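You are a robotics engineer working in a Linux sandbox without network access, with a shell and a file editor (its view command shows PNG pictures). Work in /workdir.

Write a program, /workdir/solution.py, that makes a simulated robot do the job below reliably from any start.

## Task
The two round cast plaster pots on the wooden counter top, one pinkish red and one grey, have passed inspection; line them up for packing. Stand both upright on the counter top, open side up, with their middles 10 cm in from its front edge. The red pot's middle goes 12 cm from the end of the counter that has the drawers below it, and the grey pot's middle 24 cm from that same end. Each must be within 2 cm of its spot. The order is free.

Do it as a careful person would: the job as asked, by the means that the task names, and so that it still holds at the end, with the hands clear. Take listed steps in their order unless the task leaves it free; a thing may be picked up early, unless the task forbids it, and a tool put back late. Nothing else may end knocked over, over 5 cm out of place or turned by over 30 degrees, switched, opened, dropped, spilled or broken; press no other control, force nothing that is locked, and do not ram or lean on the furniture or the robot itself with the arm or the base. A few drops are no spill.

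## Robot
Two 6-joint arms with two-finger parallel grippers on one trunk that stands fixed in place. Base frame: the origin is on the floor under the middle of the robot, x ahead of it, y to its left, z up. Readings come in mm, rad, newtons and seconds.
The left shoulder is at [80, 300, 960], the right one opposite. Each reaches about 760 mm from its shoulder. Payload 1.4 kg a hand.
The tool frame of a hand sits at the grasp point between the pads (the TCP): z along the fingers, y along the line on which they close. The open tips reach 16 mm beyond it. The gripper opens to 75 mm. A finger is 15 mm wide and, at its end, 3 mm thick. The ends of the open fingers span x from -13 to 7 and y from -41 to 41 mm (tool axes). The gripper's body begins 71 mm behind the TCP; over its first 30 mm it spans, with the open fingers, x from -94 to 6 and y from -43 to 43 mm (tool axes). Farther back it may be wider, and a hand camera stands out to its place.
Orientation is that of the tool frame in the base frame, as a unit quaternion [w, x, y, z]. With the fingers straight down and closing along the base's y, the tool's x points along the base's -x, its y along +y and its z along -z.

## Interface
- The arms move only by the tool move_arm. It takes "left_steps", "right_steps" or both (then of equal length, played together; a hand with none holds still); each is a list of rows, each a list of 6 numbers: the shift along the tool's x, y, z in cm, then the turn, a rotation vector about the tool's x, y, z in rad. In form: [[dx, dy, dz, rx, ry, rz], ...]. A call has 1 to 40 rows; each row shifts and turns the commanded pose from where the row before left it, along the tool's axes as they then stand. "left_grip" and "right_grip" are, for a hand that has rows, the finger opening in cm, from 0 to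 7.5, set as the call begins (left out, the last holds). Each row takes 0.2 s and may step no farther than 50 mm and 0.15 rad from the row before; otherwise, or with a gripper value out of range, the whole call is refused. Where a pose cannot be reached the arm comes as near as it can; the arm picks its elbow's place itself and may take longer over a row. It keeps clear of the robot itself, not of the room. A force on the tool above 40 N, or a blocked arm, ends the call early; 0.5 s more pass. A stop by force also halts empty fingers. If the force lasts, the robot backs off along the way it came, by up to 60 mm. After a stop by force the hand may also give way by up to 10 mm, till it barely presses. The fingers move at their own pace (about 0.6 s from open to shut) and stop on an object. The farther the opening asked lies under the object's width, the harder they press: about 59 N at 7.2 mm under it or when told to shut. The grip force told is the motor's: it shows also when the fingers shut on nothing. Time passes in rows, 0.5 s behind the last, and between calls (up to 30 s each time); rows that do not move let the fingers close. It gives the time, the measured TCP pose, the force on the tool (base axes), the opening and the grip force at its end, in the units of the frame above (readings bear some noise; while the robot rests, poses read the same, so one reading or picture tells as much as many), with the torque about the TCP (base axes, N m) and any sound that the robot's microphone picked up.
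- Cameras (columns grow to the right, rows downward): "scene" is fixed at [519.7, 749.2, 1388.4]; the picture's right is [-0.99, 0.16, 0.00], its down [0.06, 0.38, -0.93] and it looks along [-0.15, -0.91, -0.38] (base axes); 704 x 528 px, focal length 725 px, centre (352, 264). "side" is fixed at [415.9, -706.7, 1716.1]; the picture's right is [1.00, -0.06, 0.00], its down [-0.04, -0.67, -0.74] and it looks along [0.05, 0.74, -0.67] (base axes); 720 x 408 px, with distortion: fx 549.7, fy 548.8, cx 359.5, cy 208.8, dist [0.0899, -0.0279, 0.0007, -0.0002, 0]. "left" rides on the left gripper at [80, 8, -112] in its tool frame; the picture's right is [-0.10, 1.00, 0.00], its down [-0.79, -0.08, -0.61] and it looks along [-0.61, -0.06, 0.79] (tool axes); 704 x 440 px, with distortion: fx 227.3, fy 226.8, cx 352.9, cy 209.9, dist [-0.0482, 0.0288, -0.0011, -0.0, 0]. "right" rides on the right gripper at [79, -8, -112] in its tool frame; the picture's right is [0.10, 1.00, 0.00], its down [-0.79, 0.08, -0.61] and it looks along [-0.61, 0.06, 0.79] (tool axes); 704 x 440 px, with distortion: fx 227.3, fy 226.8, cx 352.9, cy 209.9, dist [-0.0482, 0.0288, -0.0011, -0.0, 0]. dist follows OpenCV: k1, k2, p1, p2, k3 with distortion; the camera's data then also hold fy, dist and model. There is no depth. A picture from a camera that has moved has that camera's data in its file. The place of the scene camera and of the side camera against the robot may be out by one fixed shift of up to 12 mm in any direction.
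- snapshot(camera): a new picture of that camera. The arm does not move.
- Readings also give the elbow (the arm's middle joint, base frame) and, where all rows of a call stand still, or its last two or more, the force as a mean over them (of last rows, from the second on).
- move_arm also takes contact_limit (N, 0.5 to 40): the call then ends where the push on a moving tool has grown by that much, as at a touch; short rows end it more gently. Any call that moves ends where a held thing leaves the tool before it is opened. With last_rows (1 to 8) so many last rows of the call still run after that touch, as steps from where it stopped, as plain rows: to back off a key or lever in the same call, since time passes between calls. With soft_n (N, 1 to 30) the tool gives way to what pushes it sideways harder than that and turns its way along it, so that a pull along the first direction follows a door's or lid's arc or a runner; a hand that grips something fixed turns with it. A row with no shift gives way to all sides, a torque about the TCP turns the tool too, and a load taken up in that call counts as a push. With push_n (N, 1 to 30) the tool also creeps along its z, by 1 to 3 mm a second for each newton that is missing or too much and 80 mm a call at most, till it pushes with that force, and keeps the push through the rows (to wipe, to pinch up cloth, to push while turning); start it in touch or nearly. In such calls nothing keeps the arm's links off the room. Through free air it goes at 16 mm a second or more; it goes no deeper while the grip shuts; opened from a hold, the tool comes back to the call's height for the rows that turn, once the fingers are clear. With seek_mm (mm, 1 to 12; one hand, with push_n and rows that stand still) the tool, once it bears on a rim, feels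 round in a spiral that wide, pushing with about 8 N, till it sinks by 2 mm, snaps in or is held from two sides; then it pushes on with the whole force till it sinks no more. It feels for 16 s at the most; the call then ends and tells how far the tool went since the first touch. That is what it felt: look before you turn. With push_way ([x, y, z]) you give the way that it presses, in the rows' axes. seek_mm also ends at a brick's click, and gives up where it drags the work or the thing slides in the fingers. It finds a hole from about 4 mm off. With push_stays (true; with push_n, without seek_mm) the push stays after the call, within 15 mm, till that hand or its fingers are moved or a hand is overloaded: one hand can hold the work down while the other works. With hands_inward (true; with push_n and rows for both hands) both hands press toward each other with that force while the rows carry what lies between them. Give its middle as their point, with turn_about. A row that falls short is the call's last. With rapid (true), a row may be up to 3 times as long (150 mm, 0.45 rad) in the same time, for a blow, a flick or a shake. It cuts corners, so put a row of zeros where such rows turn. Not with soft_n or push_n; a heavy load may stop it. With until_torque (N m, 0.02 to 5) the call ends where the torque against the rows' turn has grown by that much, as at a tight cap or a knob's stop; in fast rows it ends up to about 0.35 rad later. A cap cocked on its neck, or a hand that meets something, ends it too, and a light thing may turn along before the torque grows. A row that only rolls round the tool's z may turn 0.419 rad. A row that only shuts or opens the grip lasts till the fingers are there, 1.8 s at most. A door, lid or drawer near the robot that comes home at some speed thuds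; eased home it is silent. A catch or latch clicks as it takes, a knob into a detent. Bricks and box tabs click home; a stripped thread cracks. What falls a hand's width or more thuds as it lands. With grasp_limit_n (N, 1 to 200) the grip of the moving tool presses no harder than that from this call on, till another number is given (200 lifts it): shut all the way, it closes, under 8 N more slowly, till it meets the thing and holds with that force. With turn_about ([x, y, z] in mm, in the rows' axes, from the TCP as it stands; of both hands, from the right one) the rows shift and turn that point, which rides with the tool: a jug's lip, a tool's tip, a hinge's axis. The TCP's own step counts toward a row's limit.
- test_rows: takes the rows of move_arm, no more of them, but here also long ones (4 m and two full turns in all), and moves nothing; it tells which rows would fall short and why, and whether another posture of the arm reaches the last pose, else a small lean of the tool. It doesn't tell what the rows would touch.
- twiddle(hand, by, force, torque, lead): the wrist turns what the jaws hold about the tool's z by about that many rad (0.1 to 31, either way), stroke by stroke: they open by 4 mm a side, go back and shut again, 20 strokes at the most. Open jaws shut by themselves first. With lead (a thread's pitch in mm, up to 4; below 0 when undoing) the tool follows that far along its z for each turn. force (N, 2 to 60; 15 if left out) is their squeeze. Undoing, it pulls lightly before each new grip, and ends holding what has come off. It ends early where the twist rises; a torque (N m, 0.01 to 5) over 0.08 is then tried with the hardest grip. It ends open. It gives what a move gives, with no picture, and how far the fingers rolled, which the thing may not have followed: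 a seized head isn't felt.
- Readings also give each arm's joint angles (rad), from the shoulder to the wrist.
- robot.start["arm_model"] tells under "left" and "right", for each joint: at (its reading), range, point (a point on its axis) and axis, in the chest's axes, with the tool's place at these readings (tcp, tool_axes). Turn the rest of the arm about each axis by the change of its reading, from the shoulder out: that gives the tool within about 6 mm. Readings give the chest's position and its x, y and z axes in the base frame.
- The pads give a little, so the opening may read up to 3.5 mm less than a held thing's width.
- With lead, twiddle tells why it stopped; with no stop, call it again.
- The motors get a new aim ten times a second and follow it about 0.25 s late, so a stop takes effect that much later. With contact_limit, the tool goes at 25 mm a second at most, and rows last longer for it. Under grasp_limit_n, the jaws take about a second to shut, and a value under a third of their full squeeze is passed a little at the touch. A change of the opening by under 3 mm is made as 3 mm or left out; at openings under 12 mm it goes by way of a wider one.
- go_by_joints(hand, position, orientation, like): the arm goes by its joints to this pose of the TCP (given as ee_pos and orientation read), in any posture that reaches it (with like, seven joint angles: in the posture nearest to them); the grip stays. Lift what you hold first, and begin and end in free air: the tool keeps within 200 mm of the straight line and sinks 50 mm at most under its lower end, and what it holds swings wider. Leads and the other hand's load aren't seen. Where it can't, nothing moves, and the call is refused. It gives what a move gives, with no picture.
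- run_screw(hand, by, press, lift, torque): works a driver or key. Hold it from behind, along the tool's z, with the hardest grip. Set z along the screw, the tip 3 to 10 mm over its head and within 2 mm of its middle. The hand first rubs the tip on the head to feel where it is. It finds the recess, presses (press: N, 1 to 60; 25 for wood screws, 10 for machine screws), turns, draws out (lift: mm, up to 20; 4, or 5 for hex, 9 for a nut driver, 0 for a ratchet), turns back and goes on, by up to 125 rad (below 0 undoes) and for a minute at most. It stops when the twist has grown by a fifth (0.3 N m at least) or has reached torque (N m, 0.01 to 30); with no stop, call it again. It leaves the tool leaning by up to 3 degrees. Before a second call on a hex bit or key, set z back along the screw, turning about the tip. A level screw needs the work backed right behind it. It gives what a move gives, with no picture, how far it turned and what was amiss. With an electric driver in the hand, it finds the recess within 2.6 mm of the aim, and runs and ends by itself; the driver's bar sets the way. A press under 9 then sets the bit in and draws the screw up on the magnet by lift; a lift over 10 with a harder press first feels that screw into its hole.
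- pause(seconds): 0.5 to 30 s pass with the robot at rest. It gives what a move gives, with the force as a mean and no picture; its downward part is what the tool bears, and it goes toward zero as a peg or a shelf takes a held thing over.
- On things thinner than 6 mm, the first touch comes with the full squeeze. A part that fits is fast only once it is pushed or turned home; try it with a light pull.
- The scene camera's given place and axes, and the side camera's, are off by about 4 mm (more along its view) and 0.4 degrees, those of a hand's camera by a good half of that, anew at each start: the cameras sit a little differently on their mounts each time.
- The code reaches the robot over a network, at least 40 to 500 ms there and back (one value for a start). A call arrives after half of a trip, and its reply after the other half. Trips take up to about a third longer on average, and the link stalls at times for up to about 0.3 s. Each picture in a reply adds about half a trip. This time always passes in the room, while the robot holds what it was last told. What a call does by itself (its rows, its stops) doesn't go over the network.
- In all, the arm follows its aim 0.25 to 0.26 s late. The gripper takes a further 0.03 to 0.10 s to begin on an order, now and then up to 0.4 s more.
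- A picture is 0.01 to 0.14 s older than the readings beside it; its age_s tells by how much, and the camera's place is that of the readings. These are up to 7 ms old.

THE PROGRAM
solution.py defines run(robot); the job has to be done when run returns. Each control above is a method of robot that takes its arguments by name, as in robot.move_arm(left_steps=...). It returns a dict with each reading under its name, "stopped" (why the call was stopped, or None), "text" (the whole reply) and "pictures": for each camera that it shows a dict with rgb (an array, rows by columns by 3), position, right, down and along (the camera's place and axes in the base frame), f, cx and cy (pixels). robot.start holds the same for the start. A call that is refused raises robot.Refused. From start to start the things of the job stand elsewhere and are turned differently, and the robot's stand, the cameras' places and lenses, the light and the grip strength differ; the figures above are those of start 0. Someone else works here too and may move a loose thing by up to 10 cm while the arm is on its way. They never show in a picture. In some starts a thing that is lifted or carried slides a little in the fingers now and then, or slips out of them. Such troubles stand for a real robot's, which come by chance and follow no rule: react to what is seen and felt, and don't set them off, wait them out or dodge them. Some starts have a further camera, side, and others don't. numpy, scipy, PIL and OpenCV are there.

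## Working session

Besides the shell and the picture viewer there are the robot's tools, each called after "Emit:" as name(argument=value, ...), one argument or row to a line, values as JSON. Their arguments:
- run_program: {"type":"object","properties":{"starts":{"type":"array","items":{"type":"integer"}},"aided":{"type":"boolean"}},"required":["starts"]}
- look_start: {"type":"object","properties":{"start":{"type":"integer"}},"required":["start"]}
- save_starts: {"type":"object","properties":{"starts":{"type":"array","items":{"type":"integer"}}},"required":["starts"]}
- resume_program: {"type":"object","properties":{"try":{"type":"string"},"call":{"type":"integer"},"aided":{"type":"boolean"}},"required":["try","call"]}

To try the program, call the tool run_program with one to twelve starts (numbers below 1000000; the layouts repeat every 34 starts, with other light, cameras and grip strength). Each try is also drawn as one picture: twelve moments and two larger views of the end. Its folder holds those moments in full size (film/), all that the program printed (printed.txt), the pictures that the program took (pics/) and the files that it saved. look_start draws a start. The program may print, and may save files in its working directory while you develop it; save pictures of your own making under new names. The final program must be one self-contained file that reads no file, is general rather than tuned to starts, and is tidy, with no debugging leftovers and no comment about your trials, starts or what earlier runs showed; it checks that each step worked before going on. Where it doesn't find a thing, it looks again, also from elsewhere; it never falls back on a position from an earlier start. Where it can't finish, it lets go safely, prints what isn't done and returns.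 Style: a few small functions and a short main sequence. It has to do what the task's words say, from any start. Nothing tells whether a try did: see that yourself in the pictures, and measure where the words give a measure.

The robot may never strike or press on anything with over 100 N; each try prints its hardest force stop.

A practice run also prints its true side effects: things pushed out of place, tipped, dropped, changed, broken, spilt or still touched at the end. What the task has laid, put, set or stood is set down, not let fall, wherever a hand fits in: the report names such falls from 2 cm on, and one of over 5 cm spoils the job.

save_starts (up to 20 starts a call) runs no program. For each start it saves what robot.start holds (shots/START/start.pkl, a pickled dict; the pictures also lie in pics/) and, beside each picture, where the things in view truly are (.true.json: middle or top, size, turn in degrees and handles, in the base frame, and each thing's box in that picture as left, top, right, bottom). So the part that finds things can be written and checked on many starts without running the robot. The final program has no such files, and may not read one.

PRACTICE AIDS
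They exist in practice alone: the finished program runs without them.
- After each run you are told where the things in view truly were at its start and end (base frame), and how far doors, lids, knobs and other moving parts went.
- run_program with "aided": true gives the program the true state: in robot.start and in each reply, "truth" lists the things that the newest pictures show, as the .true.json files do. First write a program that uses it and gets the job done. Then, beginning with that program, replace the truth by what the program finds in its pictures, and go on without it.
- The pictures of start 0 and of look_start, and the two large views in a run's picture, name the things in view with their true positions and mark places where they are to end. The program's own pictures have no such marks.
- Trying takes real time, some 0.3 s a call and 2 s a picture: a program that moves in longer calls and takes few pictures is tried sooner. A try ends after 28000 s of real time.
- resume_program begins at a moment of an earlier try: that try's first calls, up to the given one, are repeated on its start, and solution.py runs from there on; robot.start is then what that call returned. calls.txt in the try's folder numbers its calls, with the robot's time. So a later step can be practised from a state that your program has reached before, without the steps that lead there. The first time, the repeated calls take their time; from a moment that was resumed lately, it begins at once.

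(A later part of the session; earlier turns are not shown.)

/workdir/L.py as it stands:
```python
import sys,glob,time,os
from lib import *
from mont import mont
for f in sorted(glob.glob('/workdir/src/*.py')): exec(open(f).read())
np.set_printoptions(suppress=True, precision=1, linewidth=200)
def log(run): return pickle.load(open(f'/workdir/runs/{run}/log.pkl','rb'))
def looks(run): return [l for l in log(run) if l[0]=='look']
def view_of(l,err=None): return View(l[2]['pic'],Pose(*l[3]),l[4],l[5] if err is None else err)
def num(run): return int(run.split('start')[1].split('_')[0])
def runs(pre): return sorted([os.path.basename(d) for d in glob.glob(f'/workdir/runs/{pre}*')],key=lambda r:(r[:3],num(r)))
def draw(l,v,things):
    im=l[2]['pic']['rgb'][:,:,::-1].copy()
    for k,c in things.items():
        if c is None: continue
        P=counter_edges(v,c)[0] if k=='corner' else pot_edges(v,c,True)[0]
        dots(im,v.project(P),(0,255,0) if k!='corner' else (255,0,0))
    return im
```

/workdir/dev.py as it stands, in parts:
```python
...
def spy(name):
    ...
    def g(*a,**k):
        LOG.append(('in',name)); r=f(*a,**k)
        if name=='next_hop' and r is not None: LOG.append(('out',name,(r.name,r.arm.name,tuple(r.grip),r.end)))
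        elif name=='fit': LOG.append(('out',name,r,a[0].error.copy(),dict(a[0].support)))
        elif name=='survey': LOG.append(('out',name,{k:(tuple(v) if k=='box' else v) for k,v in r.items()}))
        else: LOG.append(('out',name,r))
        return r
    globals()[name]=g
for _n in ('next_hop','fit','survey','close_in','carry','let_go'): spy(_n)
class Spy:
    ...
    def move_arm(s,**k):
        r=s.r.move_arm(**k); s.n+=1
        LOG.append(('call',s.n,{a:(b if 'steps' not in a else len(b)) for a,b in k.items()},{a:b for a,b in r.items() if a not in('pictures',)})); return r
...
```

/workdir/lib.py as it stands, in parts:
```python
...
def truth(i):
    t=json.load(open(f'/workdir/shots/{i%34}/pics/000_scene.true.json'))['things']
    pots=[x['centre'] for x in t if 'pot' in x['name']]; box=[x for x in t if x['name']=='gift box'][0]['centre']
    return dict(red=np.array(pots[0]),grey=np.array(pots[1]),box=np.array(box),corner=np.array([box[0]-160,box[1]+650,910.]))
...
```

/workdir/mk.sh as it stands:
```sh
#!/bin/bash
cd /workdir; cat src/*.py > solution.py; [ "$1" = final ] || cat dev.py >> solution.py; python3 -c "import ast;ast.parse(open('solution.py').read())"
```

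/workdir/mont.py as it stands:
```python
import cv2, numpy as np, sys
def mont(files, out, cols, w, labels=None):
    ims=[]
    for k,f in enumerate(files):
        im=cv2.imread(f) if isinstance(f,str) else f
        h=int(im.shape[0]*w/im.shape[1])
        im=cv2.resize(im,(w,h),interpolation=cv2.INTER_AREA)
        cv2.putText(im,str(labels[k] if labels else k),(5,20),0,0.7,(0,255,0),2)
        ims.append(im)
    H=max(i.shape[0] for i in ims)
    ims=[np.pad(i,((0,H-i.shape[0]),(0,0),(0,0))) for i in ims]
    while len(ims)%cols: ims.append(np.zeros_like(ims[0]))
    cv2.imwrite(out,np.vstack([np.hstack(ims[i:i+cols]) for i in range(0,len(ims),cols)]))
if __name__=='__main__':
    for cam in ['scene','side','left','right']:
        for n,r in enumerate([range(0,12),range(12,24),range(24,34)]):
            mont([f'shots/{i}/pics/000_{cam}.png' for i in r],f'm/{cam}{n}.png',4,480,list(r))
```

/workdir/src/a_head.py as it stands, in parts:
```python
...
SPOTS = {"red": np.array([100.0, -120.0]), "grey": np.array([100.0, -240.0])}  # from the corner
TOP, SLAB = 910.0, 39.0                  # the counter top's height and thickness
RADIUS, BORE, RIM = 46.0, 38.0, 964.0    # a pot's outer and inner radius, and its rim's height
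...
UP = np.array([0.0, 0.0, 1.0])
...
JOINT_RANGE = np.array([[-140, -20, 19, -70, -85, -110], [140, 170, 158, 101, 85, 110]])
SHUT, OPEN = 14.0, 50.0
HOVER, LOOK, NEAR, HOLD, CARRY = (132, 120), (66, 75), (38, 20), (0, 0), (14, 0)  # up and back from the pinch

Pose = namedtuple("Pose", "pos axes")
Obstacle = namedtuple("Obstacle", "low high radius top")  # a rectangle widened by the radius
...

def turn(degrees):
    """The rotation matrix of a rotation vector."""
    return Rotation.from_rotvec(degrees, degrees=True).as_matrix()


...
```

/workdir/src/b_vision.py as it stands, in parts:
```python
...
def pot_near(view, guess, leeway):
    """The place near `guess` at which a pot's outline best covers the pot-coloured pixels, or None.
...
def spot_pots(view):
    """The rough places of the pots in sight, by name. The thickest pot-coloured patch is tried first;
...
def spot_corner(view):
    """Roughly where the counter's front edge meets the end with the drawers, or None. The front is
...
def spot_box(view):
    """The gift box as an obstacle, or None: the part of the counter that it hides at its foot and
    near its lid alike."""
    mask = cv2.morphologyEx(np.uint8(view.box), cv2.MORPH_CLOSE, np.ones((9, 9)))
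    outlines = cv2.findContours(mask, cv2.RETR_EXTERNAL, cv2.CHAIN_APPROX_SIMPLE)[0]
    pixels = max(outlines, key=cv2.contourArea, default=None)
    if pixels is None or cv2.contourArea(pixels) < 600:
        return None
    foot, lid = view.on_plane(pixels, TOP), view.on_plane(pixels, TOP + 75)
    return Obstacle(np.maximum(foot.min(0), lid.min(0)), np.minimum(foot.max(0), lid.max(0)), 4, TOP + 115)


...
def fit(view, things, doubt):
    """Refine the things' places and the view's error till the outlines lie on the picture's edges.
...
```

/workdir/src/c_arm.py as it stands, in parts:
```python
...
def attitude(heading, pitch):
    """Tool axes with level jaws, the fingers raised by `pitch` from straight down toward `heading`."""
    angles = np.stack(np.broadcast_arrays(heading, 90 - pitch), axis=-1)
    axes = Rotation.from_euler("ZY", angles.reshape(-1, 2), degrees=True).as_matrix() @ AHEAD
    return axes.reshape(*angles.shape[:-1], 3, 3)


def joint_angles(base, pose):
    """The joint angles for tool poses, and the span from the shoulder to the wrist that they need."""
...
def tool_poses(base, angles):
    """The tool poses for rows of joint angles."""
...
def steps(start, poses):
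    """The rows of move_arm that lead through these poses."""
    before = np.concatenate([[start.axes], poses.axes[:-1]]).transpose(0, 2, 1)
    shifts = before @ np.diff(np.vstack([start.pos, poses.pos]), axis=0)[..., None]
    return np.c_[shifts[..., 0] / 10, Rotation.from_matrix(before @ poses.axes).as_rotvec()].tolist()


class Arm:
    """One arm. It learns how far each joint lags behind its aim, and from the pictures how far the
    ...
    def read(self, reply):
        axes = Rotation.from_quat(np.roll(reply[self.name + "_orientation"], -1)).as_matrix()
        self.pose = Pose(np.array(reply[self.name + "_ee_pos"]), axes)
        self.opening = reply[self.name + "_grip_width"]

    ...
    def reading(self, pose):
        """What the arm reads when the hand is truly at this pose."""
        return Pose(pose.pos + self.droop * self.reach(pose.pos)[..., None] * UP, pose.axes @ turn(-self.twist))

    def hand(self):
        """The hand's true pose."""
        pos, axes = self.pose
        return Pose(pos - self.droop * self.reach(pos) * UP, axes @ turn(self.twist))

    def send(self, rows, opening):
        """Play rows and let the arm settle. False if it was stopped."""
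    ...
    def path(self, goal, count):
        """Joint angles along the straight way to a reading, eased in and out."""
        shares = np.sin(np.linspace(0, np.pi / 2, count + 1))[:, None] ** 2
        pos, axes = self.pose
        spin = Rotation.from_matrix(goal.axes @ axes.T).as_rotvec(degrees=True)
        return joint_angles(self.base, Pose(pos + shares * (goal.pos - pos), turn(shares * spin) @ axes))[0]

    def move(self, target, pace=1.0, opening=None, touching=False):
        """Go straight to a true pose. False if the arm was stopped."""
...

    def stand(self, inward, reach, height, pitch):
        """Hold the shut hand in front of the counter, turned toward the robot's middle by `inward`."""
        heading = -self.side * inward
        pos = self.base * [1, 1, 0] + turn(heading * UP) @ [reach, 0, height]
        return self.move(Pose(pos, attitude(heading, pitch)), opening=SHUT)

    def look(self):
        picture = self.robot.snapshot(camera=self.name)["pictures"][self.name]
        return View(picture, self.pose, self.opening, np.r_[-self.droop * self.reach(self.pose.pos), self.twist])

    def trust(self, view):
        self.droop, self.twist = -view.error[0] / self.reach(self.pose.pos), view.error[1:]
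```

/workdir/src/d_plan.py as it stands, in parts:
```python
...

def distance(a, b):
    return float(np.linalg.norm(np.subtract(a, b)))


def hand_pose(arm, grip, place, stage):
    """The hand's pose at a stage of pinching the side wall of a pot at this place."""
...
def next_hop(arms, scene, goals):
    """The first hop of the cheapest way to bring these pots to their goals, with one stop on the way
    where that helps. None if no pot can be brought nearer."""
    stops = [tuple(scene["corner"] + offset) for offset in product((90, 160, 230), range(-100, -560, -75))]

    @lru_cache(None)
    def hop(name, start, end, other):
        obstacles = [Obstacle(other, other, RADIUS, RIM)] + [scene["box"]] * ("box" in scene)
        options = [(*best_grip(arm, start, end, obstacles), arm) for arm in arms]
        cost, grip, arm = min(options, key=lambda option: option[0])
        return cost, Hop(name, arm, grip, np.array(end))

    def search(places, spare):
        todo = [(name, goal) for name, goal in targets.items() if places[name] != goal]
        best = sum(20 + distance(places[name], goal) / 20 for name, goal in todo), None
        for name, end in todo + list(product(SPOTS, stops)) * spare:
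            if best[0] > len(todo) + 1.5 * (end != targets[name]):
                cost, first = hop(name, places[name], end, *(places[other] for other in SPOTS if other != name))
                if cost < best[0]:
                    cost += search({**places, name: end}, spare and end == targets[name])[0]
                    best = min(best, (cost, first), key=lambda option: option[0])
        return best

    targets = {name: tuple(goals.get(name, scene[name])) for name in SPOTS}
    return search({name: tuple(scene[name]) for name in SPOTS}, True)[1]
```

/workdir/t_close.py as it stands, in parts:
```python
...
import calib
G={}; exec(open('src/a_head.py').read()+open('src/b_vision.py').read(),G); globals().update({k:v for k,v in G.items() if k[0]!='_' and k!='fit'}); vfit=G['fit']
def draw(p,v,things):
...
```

```bash
cd /workdir; python3 - <<'E'
from L import *
for l in log('008_start73'):
    if l[0]=='call' and l[1] in(132,): print(l[2],l[3]['text'][:900]); print([k for k in l[3]])
import collections,re
C=collections.Counter()
for run in runs('008')+runs('007'):
    for l in log(run):
        if l[0]=='call':
            for x in l[3]['text'].split('\n'):
                if not re.match(r'(clock|left_|right_|chest)',x): C[re.sub(r'[-\d.]+','N',x)[:200]]+=1
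for k,v in C.most_common(14): print(v,k)
E
f(){ python3 tr.py $1 full | sed "s/\.0//g; s/  */ /g" | awk -v a=$2 -v b=$3 '{n=$2+0; if(n>=a&&n<=b) print}' | cut -c1-150; echo; }
```

```text
{'left_steps': 4, 'left_grip': 5.0} clock: 265.2
left_ee_pos: [459.1, 24.6, 953.1]
left_orientation: [0.278, 0.249, 0.924, -0.08]
left_ft_force: [0.0, -0.1, 0.3]
left_mean force: [-0.56, 0.24, -0.31]
left_torque: [-0.01, 0.03, 0.04]
left_grip_width: 50.1
left_finger_force: 0.0
left_joint angles: [0.609, 0.459, 0.0, 1.426, 0.67, 1.607, 0.073]
left_elbow: [172.0, 221.0, 1196.9]
left hand out of reach, approached as far as the arm can: row 1 (row 1: the arm can't take that pose from this posture; short by 0.0 mm and 0.052 rad)
right_ee_pos: [261.3, -390.8, 1127.0]
right_orientation: [0.318, 0.196, 0.926, -0.045]
right_ft_force: [1.3, -0.1, -0.8]
right_mean force: [0.12, 0.48, -1.0]
right_torque: [-0.03, -0.06, 0.0]
right_grip_width: 14.0
right_finger_force: 0.0
right_joint angles: [-0.475, -0.449, 0.0, 1.639, 1.302, 1.494, -0.033]
right_elbow: [-24.1, -256.9, 1198.0]
left joints allow a turn about the tool's z of: [2.094, -1.
['stopped', 'text', 'clock', 'left_ee_pos', 'left_orientation', 'left_ft_force', 'left_mean force', 'left_torque', 'left_grip_width', 'left_finger_force', 'left_joint angles', 'left_elbow', 'left hand out of reach, approached as far as the arm can', 'right_ee_pos', 'right_orientation', 'right_ft_force', 'right_mean force', 'right_torque', 'right_grip_width', 'right_finger_force', 'right_joint angles', 'right_elbow', "left joints allow a turn about the tool's z of", 'chest position', 'chest axes', 'truth']
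806 left joints allow a turn about the tool's z of: [N, N]
457 right joints allow a turn about the tool's z of: [N, N]
2 stopped in row N (right hand): the held thing left the tool; the commanded pose is now the measured one
2 stopped in row N (left hand): the held thing left the tool; the commanded pose is now the measured one
1 left hand out of reach, approached as far as the arm can: row N (row N: the arm can't take that pose from this posture; short by N mm and N rad)
```

```bash
cd /workdir; git status 2>/dev/null | head -3; ls -la src solution.py; grep -n "def \|^class" src/*.py | wc -l; sed -n '/^class Arm/,$p' src/c_arm.py | head -50; sed -n '/^def survey/,/^def close_in/p' src/e_job.py
```

```text
-rw-r--r-- 1 agent agent 33299 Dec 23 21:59 solution.py

src:
total 52
drwxr-xr-x 2 agent agent  4096 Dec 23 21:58 .
drwxr-xr-x 9 agent agent  4096 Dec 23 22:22 ..
-rw-r--r-- 1 agent agent  2735 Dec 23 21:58 a_head.py
-rw-r--r-- 1 agent agent 13097 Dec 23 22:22 b_vision.py
-rw-r--r-- 1 agent agent  6574 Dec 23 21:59 c_arm.py
-rw-r--r-- 1 agent agent  4220 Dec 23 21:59 d_plan.py
-rw-r--r-- 1 agent agent  5034 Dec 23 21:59 e_job.py
58
class Arm:
    """One arm. It learns how far each joint lags behind its aim, and from the pictures how far the
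    hand is from its reading: `droop` per mm of reach and `twist`, a rotation vector in tool axes."""

    def __init__(self, robot, name):
        self.robot, self.name, self.side = robot, name, 1 if name == "left" else -1
        self.base = np.array(robot.start["chest position"]) + BASE * [1, self.side, 1]
        self.droop, self.twist, self.sag, self.friction = 0.0, np.zeros(3), np.zeros(6), np.zeros(6)
        self.missed = []  # places and grips at which it failed
        self.read(robot.start)
        self.aim = self.pose

    def read(self, reply):
        axes = Rotation.from_quat(np.roll(reply[self.name + "_orientation"], -1)).as_matrix()
        self.pose = Pose(np.array(reply[self.name + "_ee_pos"]), axes)
        self.opening = reply[self.name + "_grip_width"]

    def reach(self, pos):
        return np.linalg.norm((pos - self.base)[..., :2], axis=-1)

    def reading(self, pose):
        """What the arm reads when the hand is truly at this pose."""
        return Pose(pose.pos + self.droop * self.reach(pose.pos)[..., None] * UP, pose.axes @ turn(-self.twist))

    def hand(self):
        """The hand's true pose."""
        pos, axes = self.pose
        return Pose(pos - self.droop * self.reach(pos) * UP, axes @ turn(self.twist))

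    def send(self, rows, opening):
        """Play rows and let the arm settle. False if it was stopped."""
        grip = {} if opening is None else {self.name + "_grip": opening / 10}
        reply = self.robot.move_arm(**{self.name + "_steps": rows + [[0] * 6] * 2}, **grip)
        self.read(reply)
        if reply["stopped"] or "out of reach" in reply["text"]:
            self.aim = self.pose
        return not reply["stopped"]

    def path(self, goal, count):
        """Joint angles along the straight way to a reading, eased in and out."""
        shares = np.sin(np.linspace(0, np.pi / 2, count + 1))[:, None] ** 2
        pos, axes = self.pose
        spin = Rotation.from_matrix(goal.axes @ axes.T).as_rotvec(degrees=True)
        return joint_angles(self.base, Pose(pos + shares * (goal.pos - pos), turn(shares * spin) @ axes))[0]

    def move(self, target, pace=1.0, opening=None, touching=False):
        """Go straight to a true pose. False if the arm was stopped."""
        goal = self.reading(target)
        travel = np.abs(np.diff(self.path(goal, 12), axis=0)).max(1).sum()
        count = max(travel / 3, np.linalg.norm(goal.pos - self.pose.pos) / 22) / pace
def survey(arm, known):
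    """Find the corner, the pots and the box, from as many viewpoints as that takes."""
    corner = known.get("corner", arm.base[:2] + [290, 10])
    offsets, scene = {}, {name: known[name] for name in ("box",) if name in known}
    for inside, heading in VIEWPOINTS:
        for _ in range(3):
            arm.move(Pose(np.append(corner + [-50, inside], 1115), attitude(heading, 28)), opening=SHUT)
            view = arm.look()
            rough = spot_corner(view)
            found = {} if rough is None else fit(view, {"corner": rough, **spot_pots(view)}, [10, 3, 3, 3])
            if "corner" not in found:
                break
            arm.trust(view)
            corner, aimed = found["corner"], distance(corner, found["corner"]) < 25
            if aimed:
                offsets = {**{name: found[name] - corner for name in found}, **offsets}
                box = spot_box(view) if heading < 0 else None
                scene.update({"box": box} if box else {})
                break
        if len(offsets) == 1 + len(SPOTS):
            break
    return {**scene, **{name: corner + offset for name, offset in offsets.items()}}


def close_in(hop, place):
```

```bash
cd /workdir; python3 - <<'E'
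s=open('src/c_arm.py').read()
a=s.index('    def send(self'); b=s.index('    def path(self')
s=s[:a]+'''    def send(self, poses, opening):
        """Lead the aim through these poses and let the arm settle. False if the call was refused or
        stopped, or if the fingers gave way."""
        order = {self.name + "_steps": steps(self.aim, poses) + [[0] * 6] * 2}
        if opening is not None:
            order[self.name + "_grip"] = opening / 10
        try:
            reply = self.robot.move_arm(**order)
        except self.robot.Refused:
            return False
        before = self.opening
        self.read(reply)
        fell_short = reply["stopped"] or "out of reach" in reply["text"]
        self.aim = self.pose if fell_short else Pose(poses.pos[-1], poses.axes[-1])
        return not reply["stopped"] and (opening is not None or abs(self.opening - before) < 2)

    def set_fingers(self, opening):
        self.send(Pose(*(np.array([part] * 3) for part in self.aim)), opening)

'''+s[b:]
a=s.index('    def move(self'); b=s.index('    def stand(self')
s=s[:a]+'''    def move(self, target, pace=1.0, opening=None, touching=False):
        """Go straight to a true pose, and learn from the miss unless something is in touch."""
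        goal = self.reading(target)
        travel = np.abs(np.diff(self.path(goal, 12), axis=0)).max(1).sum()
        count = max(travel / 3, distance(goal.pos, self.pose.pos) / 22) / pace
        angles = self.path(goal, min(37, int(count) + 2))
        way = np.sign(np.diff(angles, axis=0).round(6))
        aims = (angles[1:] + self.sag + self.friction * way).clip(*JOINT_RANGE)
        lead_in = (joint_angles(self.base, self.aim)[0] + aims[0]) / 2
        went = self.send(tool_poses(self.base, np.vstack([lead_in, aims])), opening)
        if went and not touching:
            surprise = aims[-1] - joint_angles(self.base, self.pose)[0] - self.sag - self.friction * way[-1]
            self.sag = (self.sag + surprise / 2).clip(-3, 3)
            self.friction = (self.friction + surprise / 2 * way[-1]).clip(0, 1.3)
        return went

    def settle(self, target, within):
        """Move slowly till the hand is this close to the target. False if a move went wrong."""
        for _ in range(4):
            if not self.move(target, 0.5):
                return False
            if distance(self.hand().pos, target.pos) < within:
                break
        return True

'''+s[b:]
a=s.index('    def stand(self'); b=s.index('    def look(self')
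s=s[:a]+'''    def park(self):
        """Hold the hand in front of the counter, turned away from the other one."""
        heading = self.side * 25
        pos = self.base * [1, 1, 0] + turn(heading * UP) @ [220, 0, 1120]
        self.move(Pose(pos, attitude(heading, 35)), opening=SHUT)

'''+s[b:]
open('src/c_arm.py','w').write(s)

s=open('src/d_plan.py').read()
d='''def distance(a, b):
    return float(np.linalg.norm(np.subtract(a, b)))


'''
s=s.replace(d,'')
s=s.replace('''        obstacles = [Obstacle(other, other, RADIUS, RIM)] + [scene["box"]] * ("box" in scene)
''','''        obstacles = [Obstacle(other, other, RADIUS, RIM), *boxes]
''')
s=s.replace('''    stops = [tuple(''','''    boxes = [Obstacle(*scene["box"], 4, LID)] if "box" in scene else []
    stops = [tuple(''')
open('src/d_plan.py','w').write(s)
s=open('src/a_head.py').read()
s=s.replace('def turn(degrees)',d+'def turn(degrees)')
s=s.replace("ZONE = ","LID = 1033.0                             # the height of the gift box's top\nZONE = ",1)
s=s.replace("HOVER, LOOK, NEAR, HOLD, CARRY = (132, 120), (66, 75), (38, 20), (0, 0), (14, 0)  # up and back from the pinch",
"# The stages of a hop: how far up and back the hand is from the pinch.\nHOVER, LOOK, NEAR, HOLD, CARRY, LOW = (132, 120), (66, 75), (38, 20), (0, 0), (13, 0), (6, 0)")
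open('src/a_head.py','w').write(s)
s=open('src/b_vision.py').read()
s=s.replace('''    """The gift box as an obstacle, or None: the part of the counter that it hides at its foot and
    near its lid alike."""''','''    """Two opposite corners of the gift box, or None: the stretch that it hides at the height of its
    foot and near that of its lid alike."""''')
s=s.replace("return Obstacle(np.maximum(foot.min(0), lid.min(0)), np.minimum(foot.max(0), lid.max(0)), 4, TOP + 115)","return np.array([np.maximum(foot.min(0), lid.min(0)), np.minimum(foot.max(0), lid.max(0))])")
open('src/b_vision.py','w').write(s)
E
cat > src/e_job.py <<'E'


# ---------------------------------------------------------------- the job

VIEWPOINTS = (60, -8), (60, 14), (190, 12), (40, -22), (130, 0)  # in from the counter's end, heading
ROUNDS = 16


def view_counter(arm, corner, inset, heading):
    """What is seen from a viewpoint tied to the corner. The hand follows the corner till it is
    found where it was thought to be."""
    for _ in range(3):
        arm.move(Pose(np.append(corner - [75, inset], 1115), attitude(heading, 28)), opening=SHUT)
        view = arm.look()
        rough = spot_corner(view)
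        found = {} if rough is None else fit(view, {"corner": rough, **spot_pots(view)}, [10, 3, 3, 3])
        if "corner" not in found:
            break
        arm.trust(view)
        if distance(corner, found["corner"]) < 25:
            box = spot_box(view) if heading < 0 else None
            return found if box is None else {**found, "box": box}
        corner = found["corner"]
    return {}


def survey(arm, last):
    """Find the corner, the pots and the box anew, from as many viewpoints as that takes."""
    scene, corner = {}, last.get("corner", arm.base[:2] + [260, -70])
    for viewpoint in VIEWPOINTS:
        found = view_counter(arm, corner, *viewpoint)
        for name, place in found.items():
            corner = scene.setdefault("corner", found["corner"])
            scene.setdefault(name, place - found["corner"] + corner)
        if all(name in scene for name in (*SPOTS, "box")):
            break
    return scene


def close_in(arm, grip, place):
    """Bring the open fingers astride the pot's wall, looking again at each stage. Gives the pot's
    place as this hand sees it, or None if the pot has gone or the hand didn't get there."""
    if not arm.move(hand_pose(arm, grip, place, HOVER), opening=OPEN):
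        return None
    for stage, leeway, doubt, within in ((LOOK, 35, 3, 12), (NEAR, 12, 1, 3), (HOLD, 12, 0.5, 3)):
        for _ in range(3):
            if not arm.settle(hand_pose(arm, grip, place, stage), min(within, 6)):
                return None
            view = arm.look()
            rough = pot_near(view, place, 5 * doubt)
            found = {} if rough is None else fit(view, {"pot": rough}, np.multiply([5, 1, 1, 1], doubt))
            if "pot" not in found or distance(found["pot"], place) > leeway:
                return None
            arm.trust(view)
            place = found["pot"]
            miss = distance(arm.hand().pos, hand_pose(arm, grip, place, stage).pos)
            if miss < 2 * within:
                break
    return place if miss < 12 else None


def holds(arm):
    return 4 < arm.opening < 26


def lower(arm):
    """Lower what the hand holds in small steps till the counter stops it."""
    pos, axes = arm.hand()
    for depth in range(6, 50, 6):
        height = arm.hand().pos[2]
        if not (holds(arm) and arm.move(Pose(pos - depth * UP, axes), 0.4, touching=True)):
            break
        if arm.hand().pos[2] > max(height - 2, pos[2] - depth + 6):
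            break


def carry(arm, grip, start, end):
    """Pinch the pot, carry it just above the wood and set it down at `end`, or sooner if it slides
    in the fingers. True if it got there."""
    unloaded = arm.sag, arm.friction
    arm.set_fingers(0)
    way = np.linspace(start, end, int(distance(start, end) / 120) + 2)
    legs = [*((place, CARRY, 5) for place in way), (end, LOW, 2.5)]
    arrived = all(holds(arm) and arm.settle(hand_pose(arm, grip, place, stage), within)
                  for place, stage, within in legs)
    lower(arm)
    arm.sag, arm.friction = unloaded
    arm.move(arm.hand(), touching=True)
    if arm.opening > 4:
        arm.set_fingers(OPEN)
    return arrived


def withdraw(arm):
    """Rise clear of the pot, steeply at first."""
    axes = arm.hand().axes
    for height, slope in ((1000, 0.55), (1090, 1.0)):
        pos = arm.hand().pos
        arm.settle(Pose(pos + max(0, height - pos[2]) * (UP - slope * np.cross(axes[:, 1], UP)), axes), 12)


def shift_pot(hop, place):
    """Carry out one hop. On a short one, its end moves with what this hand makes of the pot's place."""
    _, arm, grip, end = hop
    seen = close_in(arm, grip, place)
    if seen is None or not carry(arm, grip, seen, end + (seen - place) * (distance(place, end) < 60)):
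        arm.missed.append((place, grip))
    withdraw(arm)


def astray(scene, within):
    """The goals of the pots that are farther than this from them."""
    goals = {name: scene["corner"] + spot for name, spot in SPOTS.items() if name in scene}
    return {name: goal for name, goal in goals.items() if distance(scene[name], goal) > within}


def report(scene):
    for name, spot in SPOTS.items():
        if name not in scene:
            print(f"Not done: the {name} pot was not found standing on the counter.")
        elif name in astray(scene, 18):
            print(f"Not done: the {name} pot is {distance(scene[name], scene['corner'] + spot):.0f} mm off.")


def run(robot):
    left, right = arms = Arm(robot, "left"), Arm(robot, "right")
    for arm in arms:
        pos, axes = arm.pose
        arm.move(Pose(np.append(pos[:2] - [10, 0], max(pos[2], RIM + 30)), axes))
        arm.park()
    scene = survey(left, {})
    for attempt in range(ROUNDS):
        if all(name in scene for name in SPOTS):
            goals = astray(scene, 10 + attempt / 4)
            if not goals:
                break
            hop = next_hop(arms, scene, goals)
            if hop and hop.arm is left:
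                shift_pot(hop, scene[hop.name])
            elif hop:
                left.park()
                shift_pot(hop, scene[hop.name])
                right.park()
        scene = survey(left, scene)
    left.park()
    report(scene)
E
sed -i "s/for _n in ('next_hop','fit','survey','close_in','carry','let_go')/for _n in ('next_hop','fit','survey','close_in','carry','withdraw')/; s/{k:(tuple(v) if k=='box' else v) for k,v in r.items()}/dict(r)/" dev.py; sed -i "s/'carry','let_go')/'carry','let_go','withdraw')/" tr.py; cat t_plan.py; python3 - <<'E'
from L import *
import collections
d=collections.defaultdict(list)
for i in range(34): d[tuple(truth(i)['corner'][:2].astype(int).tolist())].append(i)
print(dict(d))
E
```

```text
from L import *
class R_:
    def __init__(s,i): s.start=pickle.load(open(f'shots/{i}/start.pkl','rb'))
def scene_of(i):
    T=truth(i); b=T['box'][:2]
    return dict(red=T['red'][:2],grey=T['grey'][:2],corner=T['corner'][:2],box=Obstacle(b-80,b+80,4,1025))
def plan(sc,arms):
    out=[]; sc=dict(sc)
    for k in range(6):
        goals={n:sc['corner']+o for n,o in SPOTS.items() if distance(sc[n],sc['corner']+o)>7}
        if not goals: return True,out
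        h=next_hop(arms,sc,goals)
        if h is None: break
        o=sc['red' if h.name=='grey' else 'grey']; c=best_grip(h.arm,sc[h.name],h.end,[Obstacle(o,o,46,964),sc['box']])[0]
        sp=joint_angles(h.arm.base,hand_pose(h.arm,h.grip,sc[h.name],HOLD))[1]
        out.append(f"{h.name[0]}{h.arm.name[0].upper()} {[int(x) for x in h.grip]} {'' if distance(h.end,sc['corner']+SPOTS[h.name])<1 else (h.end-sc['corner']).round()} c{c:.1f} L{sp:.0f}"); sc[h.name]=h.end
    return False,out
if __name__=='__main__':
  for i in range(34):
    r=R_(i); arms=[Arm(r,'left'),Arm(r,'right')]; t=time.time(); print(i,*plan(scene_of(i),arms),round(time.time()-t,1))
{(330, 300): [0, 1, 4, 11, 21, 22, 26, 28], (380, 300): [2, 5, 13, 17, 18, 19, 20, 25, 30, 31, 33], (380, 250): [3, 7, 14, 27], (480, 300): [6], (380, 200): [8, 32], (380, 350): [9, 29], (330, 350): [10, 12, 15, 24], (330, 250): [16, 23]}
```

```bash
cd /workdir; sed -i "s/box=Obstacle(b-80,b+80,4,1025)/box=np.array([b-80,b+80])/; s/\[Obstacle(o,o,46,964),sc\['box'\]\]/[Obstacle(o,o,46,964),Obstacle(*sc['box'],4,LID)]/" t_plan.py; python3 t_plan.py | awk '{ if ($2!="True" || $0 ~ /c[2-9]\./) print }' | cut -c1-170; ./mk.sh
```

```text
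3 True ['gR [1, 0, 35] [  90. -475.] c1.1 L457', 'rR [1, 17, 65]  c3.6 L507', 'gR [1, 17, 35]  c1.3 L361'] 1.8
6 True ['rL [-1, -17, 65]  c3.8 L509', 'gL [-1, 0, 55]  c1.4 L486'] 1.0
10 True ['rL [-1, -17, 65]  c2.4 L499', 'gR [1, 0, 35]  c1.2 L365'] 1.1
17 True ['rL [-1, 0, 55]  c1.4 L480', 'gR [1, 0, 50]  c2.0 L478'] 0.1
18 True ['gR [1, 0, 40] [  90. -475.] c1.2 L490', 'rR [1, 17, 65]  c2.2 L496', 'gR [1, 17, 35]  c1.3 L370'] 1.6
20 True ['rL [-1, 0, 65]  c1.6 L481', 'gR [1, 0, 55]  c2.1 L473'] 1.0
33 True ['rR [1, 17, 65]  c1.7 L489', 'gR [1, 0, 45]  c2.0 L492'] 1.0
```

Emit:
run_program(
  starts=[78,72,110,134,111,80,85,88,99,91,92,105],
  aided=true,
)

```text
start 78: the program ran to its end; ended at 264 s after 103 calls; force stops 0; side effects: none; picture: runs/009_start78/film.png
truly, at the start (base frame, mm): candle pot middle [739.0, 115.0, 937.0], turned -59.0 degrees; candle pot middle [432.0, -124.0, 937.0], turned -90.0 degrees; box lid middle [490.0, -300.0, 1007.0], turned -82.0 degrees; gift box middle [490.0, -300.0, 958.0], turned -82.0 degrees; left hot plate heat dial middle [443.0, -685.0, 953.0], turned to 210.0 degrees (shut 210.0, open 0.0); saucepan middle [523.0, -638.0, 1062.0], turned 145.0 degrees
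truly, at the end (base frame, mm): candle pot middle [434.0, 234.0, 937.0], turned -39.0 degrees; candle pot middle [432.0, 117.0, 937.0], turned -69.0 degrees; box lid middle [490.0, -300.0, 1007.0], turned -82.0 degrees; gift box middle [490.0, -300.0, 958.0], turned -82.0 degrees; left hot plate heat dial middle [443.0, -685.0, 953.0], turned to 210.0 degrees (shut 210.0, open 0.0); saucepan middle [523.0, -638.0, 1062.0], turned 145.0 degrees
truly, parts that move: left hot plate heat dial turns from 210 (shut) to 0 (open) degrees: 210 at the start, 210 to 210 on the way, 210 at the end; top stock counter drawer slides from 0 (shut) to 475 (open) mm: 0 at the start, 0 to 0 on the way, 0 at the end; second stock counter drawer slides from 0 (shut) to 475 (open) mm: 0 at the start, 0 to 0 on the way, 0 at the end

start 72: the program ran to its end; ended at 275 s after 116 calls; force stops 0; side effects: none; picture: runs/009_start72/film.png
truly, at the start (base frame, mm): candle pot middle [653.0, -5.0, 937.0], turned -66.0 degrees; candle pot middle [463.0, -83.0, 937.0], turned 175.0 degrees; box lid middle [490.0, -350.0, 1007.0], turned -82.0 degrees; gift box middle [490.0, -350.0, 958.0], turned -82.0 degrees; left hot plate heat dial middle [443.0, -735.0, 953.0], turned to 210.0 degrees (shut 210.0, open 0.0); saucepan middle [523.0, -688.0, 1062.0], turned 145.0 degrees
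truly, at the end (base frame, mm): candle pot middle [434.0, 186.0, 937.0], turned -47.0 degrees; candle pot middle [437.0, 53.0, 937.0], turned 163.0 degrees; box lid middle [490.0, -350.0, 1007.0], turned -82.0 degrees; gift box middle [490.0, -350.0, 958.0], turned -82.0 degrees; left hot plate heat dial middle [443.0, -735.0, 953.0], turned to 210.0 degrees (shut 210.0, open 0.0)
truly, parts that move: left hot plate heat dial turns from 210 (shut) to 0 (open) degrees: 210 at the start, 210 to 210 on the way, 210 at the end; top stock counter drawer slides from 0 (shut) to 475 (open) mm: 0 at the start, 0 to 0 on the way, 0 at the end; second stock counter drawer slides from 0 (shut) to 475 (open) mm: 0 at the start, 0 to 0 on the way, 0 at the end

start 110: the program ran to its end; ended at 178 s after 66 calls; force stops 0; side effects: none; picture: runs/009_start110/film.png
truly, at the start (base frame, mm): candle pot middle [641.0, -47.0, 937.0], turned 29.0 degrees; candle pot middle [501.0, -180.0, 937.0], turned -95.0 degrees; gift box middle [540.0, -450.0, 958.0], turned -82.0 degrees; box lid middle [540.0, -450.0, 1007.0], turned -82.0 degrees; top stock counter drawer middle [627.0, -129.0, 778.0], slid to 0.0 (shut 0.0, open 475.0); second stock counter drawer middle [627.0, -129.0, 634.0], slid to 0.0 (shut 0.0, open 475.0)
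truly, at the end (base frame, mm): candle pot middle [482.0, 89.0, 937.0], turned 50.0 degrees; candle pot middle [487.0, -41.0, 937.0], turned -78.0 degrees; box lid middle [540.0, -450.0, 1007.0], turned -82.0 degrees; gift box middle [540.0, -450.0, 958.0], turned -82.0 degrees
truly, parts that move: top stock counter drawer slides from 0 (shut) to 475 (open) mm: 0 at the start, 0 to 0 on the way, 0 at the end; second stock counter drawer slides from 0 (shut) to 475 (open) mm: 0 at the start, 0 to 0 on the way, 0 at the end; double wall unit light button slides from 0 (shut) to 2 (open) mm: -0 at the start, -0 to -0 on the way, -0 at the end

start 134: the program ran to its end; ended at 366 s after 146 calls; force stops 0; side effects: none; picture: runs/009_start134/film.png
truly, at the start (base frame, mm): candle pot middle [618.0, 0.0, 937.0], turned -42.0 degrees; candle pot middle [555.0, -141.0, 937.0], turned 84.0 degrees; gift box middle [540.0, -450.0, 958.0], turned -82.0 degrees; box lid middle [540.0, -450.0, 1007.0], turned -82.0 degrees; top stock counter drawer middle [627.0, -129.0, 778.0], slid to 0.0 (shut 0.0, open 475.0); second stock counter drawer middle [627.0, -129.0, 634.0], slid to 0.0 (shut 0.0, open 475.0)
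truly, at the end (base frame, mm): candle pot middle [483.0, 77.0, 937.0], turned -28.0 degrees; candle pot middle [483.0, -44.0, 937.0], turned 85.0 degrees; box lid middle [540.0, -450.0, 1007.0], turned -82.0 degrees; gift box middle [540.0, -450.0, 958.0], turned -82.0 degrees
truly, parts that move: top stock counter drawer slides from 0 (shut) to 475 (open) mm: 0 at the start, 0 to 0 on the way, 0 at the end; second stock counter drawer slides from 0 (shut) to 475 (open) mm: 0 at the start, 0 to 0 on the way, 0 at the end; double wall unit light button slides from 0 (shut) to 2 (open) mm: -0 at the start, -0 to -0 on the way, -0 at the end

start 111: the program ran to its end; ended at 159 s after 62 calls; force stops 0; side effects: none; picture: runs/009_start111/film.png
truly, at the start (base frame, mm): candle pot middle [662.0, 55.0, 937.0], turned 80.0 degrees; candle pot middle [467.0, -106.0, 937.0], turned 159.0 degrees; gift box middle [540.0, -300.0, 958.0], turned -82.0 degrees; box lid middle [540.0, -300.0, 1007.0], turned -82.0 degrees; left hot plate heat dial middle [493.0, -685.0, 953.0], turned to 210.0 degrees (shut 210.0, open 0.0); top stock counter drawer middle [627.0, 21.0, 778.0], slid to 0.0 (shut 0.0, open 475.0)
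truly, at the end (base frame, mm): candle pot middle [489.0, 227.0, 937.0], turned 92.0 degrees; candle pot middle [482.0, 106.0, 937.0], turned -180.0 degrees; box lid middle [540.0, -300.0, 1007.0], turned -82.0 degrees; gift box middle [540.0, -300.0, 958.0], turned -82.0 degrees; left hot plate heat dial middle [493.0, -685.0, 953.0], turned to 210.0 degrees (shut 210.0, open 0.0)
truly, parts that move: left hot plate heat dial turns from 210 (shut) to 0 (open) degrees: 210 at the start, 210 to 210 on the way, 210 at the end; top stock counter drawer slides from 0 (shut) to 475 (open) mm: 0 at the start, 0 to 0 on the way, 0 at the end; second stock counter drawer slides from 0 (shut) to 475 (open) mm: 0 at the start, 0 to 0 on the way, 0 at the end

start 80: the program ran to its end; ended at 294 s after 109 calls; force stops 0; side effects: none; picture: runs/009_start80/film.png
truly, at the start (base frame, mm): candle pot middle [693.0, -53.0, 937.0], turned 74.0 degrees; candle pot middle [508.0, -33.0, 937.0], turned 72.0 degrees; box lid middle [490.0, -300.0, 1007.0], turned -82.0 degrees; gift box middle [490.0, -300.0, 958.0], turned -82.0 degrees; left hot plate heat dial middle [443.0, -685.0, 953.0], turned to 210.0 degrees (shut 210.0, open 0.0); saucepan middle [523.0, -638.0, 1062.0], turned 145.0 degrees
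truly, at the end (base frame, mm): candle pot middle [436.0, 223.0, 937.0], turned 108.0 degrees; candle pot middle [430.0, 103.0, 937.0], turned 66.0 degrees; box lid middle [490.0, -300.0, 1007.0], turned -82.0 degrees; gift box middle [490.0, -300.0, 958.0], turned -82.0 degrees; left hot plate heat dial middle [443.0, -685.0, 953.0], turned to 210.0 degrees (shut 210.0, open 0.0); saucepan middle [523.0, -638.0, 1062.0], turned 145.0 degrees
truly, parts that move: left hot plate heat dial turns from 210 (shut) to 0 (open) degrees: 210 at the start, 210 to 210 on the way, 210 at the end; top stock counter drawer slides from 0 (shut) to 475 (open) mm: 0 at the start, 0 to 0 on the way, 0 at the end; second stock counter drawer slides from 0 (shut) to 475 (open) mm: 0 at the start, 0 to 0 on the way, 0 at the end; double wall unit light button slides from 0 (shut) to 2 (open) mm: -0 at the start, -0 to -0 on the way, -0 at the end

start 85: the program ran to its end; ended at 201 s after 78 calls; force stops 0; side effects: none; picture: runs/009_start85/film.png
truly, at the start (base frame, mm): candle pot middle [643.0, 43.0, 937.0], turned -68.0 degrees; candle pot middle [662.0, -179.0, 937.0], turned -159.0 degrees; gift box middle [540.0, -350.0, 958.0], turned -82.0 degrees; box lid middle [540.0, -350.0, 1007.0], turned -82.0 degrees; top stock counter drawer middle [627.0, -29.0, 778.0], slid to 0.0 (shut 0.0, open 475.0)
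truly, at the end (base frame, mm): candle pot middle [488.0, 179.0, 937.0], turned -60.0 degrees; candle pot middle [487.0, 62.0, 937.0], turned -130.0 degrees; box lid middle [540.0, -350.0, 1007.0], turned -82.0 degrees; gift box middle [540.0, -350.0, 958.0], turned -82.0 degrees; left hot plate heat dial middle [493.0, -735.0, 953.0], turned to 210.0 degrees (shut 210.0, open 0.0)
truly, parts that move: top stock counter drawer slides from 0 (shut) to 475 (open) mm: 0 at the start, 0 to 0 on the way, 0 at the end; second stock counter drawer slides from 0 (shut) to 475 (open) mm: 0 at the start, 0 to 0 on the way, 0 at the end; double wall unit light button slides from 0 (shut) to 2 (open) mm: -0 at the start, -0 to -0 on the way, -0 at the end; left hot plate heat dial turns from 210 (shut) to 0 (open) degrees: 210 at the start, 210 to 210 on the way, 210 at the end

start 88: the program ran to its end; ended at 232 s after 87 calls; force stops 0; side effects: none; picture: runs/009_start88/film.png
truly, at the start (base frame, mm): candle pot middle [676.0, 19.0, 937.0], turned 0.0 degrees; candle pot middle [686.0, -226.0, 937.0], turned 16.0 degrees; gift box middle [540.0, -350.0, 958.0], turned -82.0 degrees; box lid middle [540.0, -350.0, 1007.0], turned -82.0 degrees; top stock counter drawer middle [627.0, -29.0, 778.0], slid to 0.0 (shut 0.0, open 475.0)
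truly, at the end (base frame, mm): candle pot middle [486.0, 173.0, 937.0], turned -16.0 degrees; candle pot middle [483.0, 64.0, 937.0], turned 50.0 degrees; box lid middle [540.0, -350.0, 1007.0], turned -82.0 degrees; gift box middle [540.0, -350.0, 958.0], turned -82.0 degrees; left hot plate heat dial middle [493.0, -735.0, 953.0], turned to 210.0 degrees (shut 210.0, open 0.0)
truly, parts that move: top stock counter drawer slides from 0 (shut) to 475 (open) mm: 0 at the start, 0 to 0 on the way, 0 at the end; left hot plate heat dial turns from 210 (shut) to 0 (open) degrees: 210 at the start, 210 to 210 on the way, 210 at the end; second stock counter drawer slides from 0 (shut) to 475 (open) mm: 0 at the start, 0 to 0 on the way, 0 at the end; double wall unit light button slides from 0 (shut) to 2 (open) mm: -0 at the start, -0 to -0 on the way, -0 at the end

start 99: the program ran to its end; ended at 184 s after 67 calls; force stops 0; side effects: none; picture: runs/009_start99/film.png
truly, at the start (base frame, mm): candle pot middle [658.0, -97.0, 937.0], turned 12.0 degrees; candle pot middle [442.0, -149.0, 937.0], turned 109.0 degrees; gift box middle [540.0, -350.0, 958.0], turned -82.0 degrees; box lid middle [540.0, -350.0, 1007.0], turned -82.0 degrees; top stock counter drawer middle [627.0, -29.0, 778.0], slid to 0.0 (shut 0.0, open 475.0)
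truly, at the end (base frame, mm): candle pot middle [482.0, 184.0, 937.0], turned 45.0 degrees; candle pot middle [489.0, 63.0, 937.0], turned 124.0 degrees; box lid middle [540.0, -350.0, 1007.0], turned -82.0 degrees; gift box middle [540.0, -350.0, 958.0], turned -82.0 degrees; left hot plate heat dial middle [493.0, -735.0, 953.0], turned to 210.0 degrees (shut 210.0, open 0.0)
truly, parts that move: top stock counter drawer slides from 0 (shut) to 475 (open) mm: 0 at the start, 0 to 0 on the way, 0 at the end; left hot plate heat dial turns from 210 (shut) to 0 (open) degrees: 210 at the start, 210 to 210 on the way, 210 at the end; second stock counter drawer slides from 0 (shut) to 475 (open) mm: 0 at the start, 0 to 0 on the way, 0 at the end

start 91: the program ran to its end; ended at 252 s after 98 calls; force stops 0; side effects: none; picture: runs/009_start91/film.png
truly, at the start (base frame, mm): candle pot middle [585.0, -24.0, 937.0], turned -82.0 degrees; candle pot middle [623.0, -212.0, 937.0], turned -40.0 degrees; box lid middle [490.0, -400.0, 1007.0], turned -82.0 degrees; gift box middle [490.0, -400.0, 958.0], turned -82.0 degrees; left hot plate heat dial middle [443.0, -785.0, 953.0], turned to 210.0 degrees (shut 210.0, open 0.0)
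truly, at the end (base frame, mm): candle pot middle [437.0, 123.0, 937.0], turned -84.0 degrees; candle pot middle [436.0, 6.0, 937.0], turned -19.0 degrees; box lid middle [490.0, -400.0, 1007.0], turned -82.0 degrees; gift box middle [490.0, -400.0, 958.0], turned -82.0 degrees
truly, parts that move: left hot plate heat dial turns from 210 (shut) to 0 (open) degrees: 210 at the start, 210 to 210 on the way, 210 at the end; top stock counter drawer slides from 0 (shut) to 475 (open) mm: 0 at the start, 0 to 0 on the way, 0 at the end; double wall unit light button slides from 0 (shut) to 2 (open) mm: -0 at the start, -0 to -0 on the way, -0 at the end; second stock counter drawer slides from 0 (shut) to 475 (open) mm: 0 at the start, 0 to 0 on the way, 0 at the end

start 92: the program ran to its end; ended at 313 s after 123 calls; force stops 0; side effects: none; picture: runs/009_start92/film.png
truly, at the start (base frame, mm): candle pot middle [664.0, -47.0, 937.0], turned -55.0 degrees; candle pot middle [516.0, -6.0, 937.0], turned -8.0 degrees; box lid middle [490.0, -300.0, 1007.0], turned -82.0 degrees; left hot plate heat dial middle [443.0, -685.0, 953.0], turned to 210.0 degrees (shut 210.0, open 0.0); gift box middle [490.0, -300.0, 958.0], turned -82.0 degrees; saucepan middle [523.0, -638.0, 1062.0], turned 145.0 degrees
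truly, at the end (base frame, mm): candle pot middle [434.0, 227.0, 937.0], turned -25.0 degrees; candle pot middle [432.0, 103.0, 937.0], turned 9.0 degrees; box lid middle [490.0, -300.0, 1007.0], turned -82.0 degrees; gift box middle [490.0, -300.0, 958.0], turned -82.0 degrees; left hot plate heat dial middle [443.0, -685.0, 953.0], turned to 210.0 degrees (shut 210.0, open 0.0); saucepan middle [523.0, -638.0, 1062.0], turned 145.0 degrees
truly, parts that move: left hot plate heat dial turns from 210 (shut) to 0 (open) degrees: 210 at the start, 210 to 210 on the way, 210 at the end; top stock counter drawer slides from 0 (shut) to 475 (open) mm: 0 at the start, 0 to 0 on the way, 0 at the end; second stock counter drawer slides from 0 (shut) to 475 (open) mm: 0 at the start, 0 to 0 on the way, 0 at the end; double wall unit light button slides from 0 (shut) to 2 (open) mm: -0 at the start, -0 to -0 on the way, -0 at the end

start 105: the program ran to its end; ended at 351 s after 144 calls; force stops 0; side effects: none; picture: runs/009_start105/film.png
truly, at the start (base frame, mm): candle pot middle [750.0, -127.0, 937.0], turned 61.0 degrees; candle pot middle [547.0, -116.0, 937.0], turned 166.0 degrees; gift box middle [540.0, -400.0, 958.0], turned -82.0 degrees; box lid middle [540.0, -400.0, 1007.0], turned -82.0 degrees; top stock counter drawer middle [627.0, -79.0, 778.0], slid to 0.0 (shut 0.0, open 475.0)
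truly, at the end (base frame, mm): candle pot middle [483.0, 126.0, 937.0], turned 79.0 degrees; candle pot middle [483.0, 5.0, 937.0], turned 175.0 degrees; box lid middle [540.0, -400.0, 1007.0], turned -82.0 degrees; gift box middle [540.0, -400.0, 958.0], turned -82.0 degrees
truly, parts that move: top stock counter drawer slides from 0 (shut) to 475 (open) mm: 0 at the start, 0 to 0 on the way, 0 at the end; second stock counter drawer slides from 0 (shut) to 475 (open) mm: 0 at the start, 0 to 0 on the way, 0 at the end
```

```bash
cd /workdir; cat > sm.py <<'E'
from L import *
def pots(t): return [np.array(x['centre'][:2]) for x in t or [] if 'pot' in x['name']]
for run in runs(sys.argv[1]):
    C=truth(num(run))['corner'][:2]; ev=[]; views=0; fz=0; stage=''; last=None; zmax=0; SE=[]
    for l in log(run):
        if l[0]=='in' and l[1]!='fit': stage=l[1]; views=0
        if l[0]=='look':
            views+=1; n=l[2]['n']
            if len(pots(l[2]['truth']))==2: P=pots(l[2]['truth'])
        if l[0]=='call':
            h='left' if 'left_steps' in l[2] else 'right'; r=l[3]; fz=max(fz,np.linalg.norm(r[h+'_ft_force'])); w=r[h+'_grip_width']; cn=l[1]
            if r['stopped']: ev.append('[%s]'%('drop' if 'left the tool' in r['stopped'] else r['stopped'][:40]))
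            elif 'out of reach' in r['text']: ev.append('[oor%d]'%cn)
        if l[0]=='out':
            if l[1]=='survey':
                s=l[2]
                if views>1: ev.append('v%d'%views)
                if all(k in s for k in SPOTS):
                    last=[s[k]-s['corner']-SPOTS[k] for k in SPOTS]
                    if 'P' in dir() and looks(run)[0][2]['truth']: SE.append(max(distance(s[k]-s['corner'],p-C) for k,p in zip(SPOTS,P)))
                else: ev.append('INCOMPLETE')
            if l[1]=='next_hop': ev.append(l[2][0][0]+l[2][1][0].upper()+str(int(l[2][2][2])) if l[2] else 'NOHOP')
            if l[1]=='close_in' and l[2] is None: ev.append('!c%d'%n)
            if l[1]=='carry' and not l[2]: ev.append('!k%d'%cn)
    print(run[9:],[round(distance(p-C,SPOTS[k])) for k,p in zip(SPOTS,P)] if SE else '','est',[round(np.hypot(*e)) for e in last],'se',round(max(SE)) if SE else '','F',round(fz),*ev)
E
python3 sm.py 009
```

```text
72 [7, 10] est [9, 8] se 4 F 11 v2 rL60 !c11 rL45 !k30 rR55 gR35 gL35
78 [6, 7] est [6, 8] se 6 F 10 v3 rL65 rL35 !c49 rL35 gL35
80 [9, 7] est [7, 6] se 9 F 9 v2 gR35 !c12 v3 gL50 rR65 gR35
85 [8, 7] est [7, 6] se 4 F 9 v2 rL60 !c13 v2 gR50 v2 rL50
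88 [9, 5] est [8, 7] se 4 F 13 v2 rL65 rL35 gR55
91 [10, 7] est [9, 7] se 3 F 9 v2 rR45 !c17 v2 rL45 gR40 gL35
92 [5, 7] est [4, 7] se 5 F 14 v2 gR35 rR60 rL35 !c67 rL35 gL35
99 [4, 9] est [6, 10] se 7 F 10 v2 rR60 gR35
105 [5, 6] est [4, 5] se 11 F 11 v2 gR35 rR65 rL35 gR35 gL35
110 [9, 7] est [10, 7] se 2 F 8 v2 rR55 gR35
111 [9, 4] est [8, 5] se 3 F 9 v2 rL60 gL40
134 [4, 5] est [4, 5] se 3 F 10 v3 rL55 !c13 v2 rR65 [drop] !k35 v2 rR60 rL35 gR35 gL35
```

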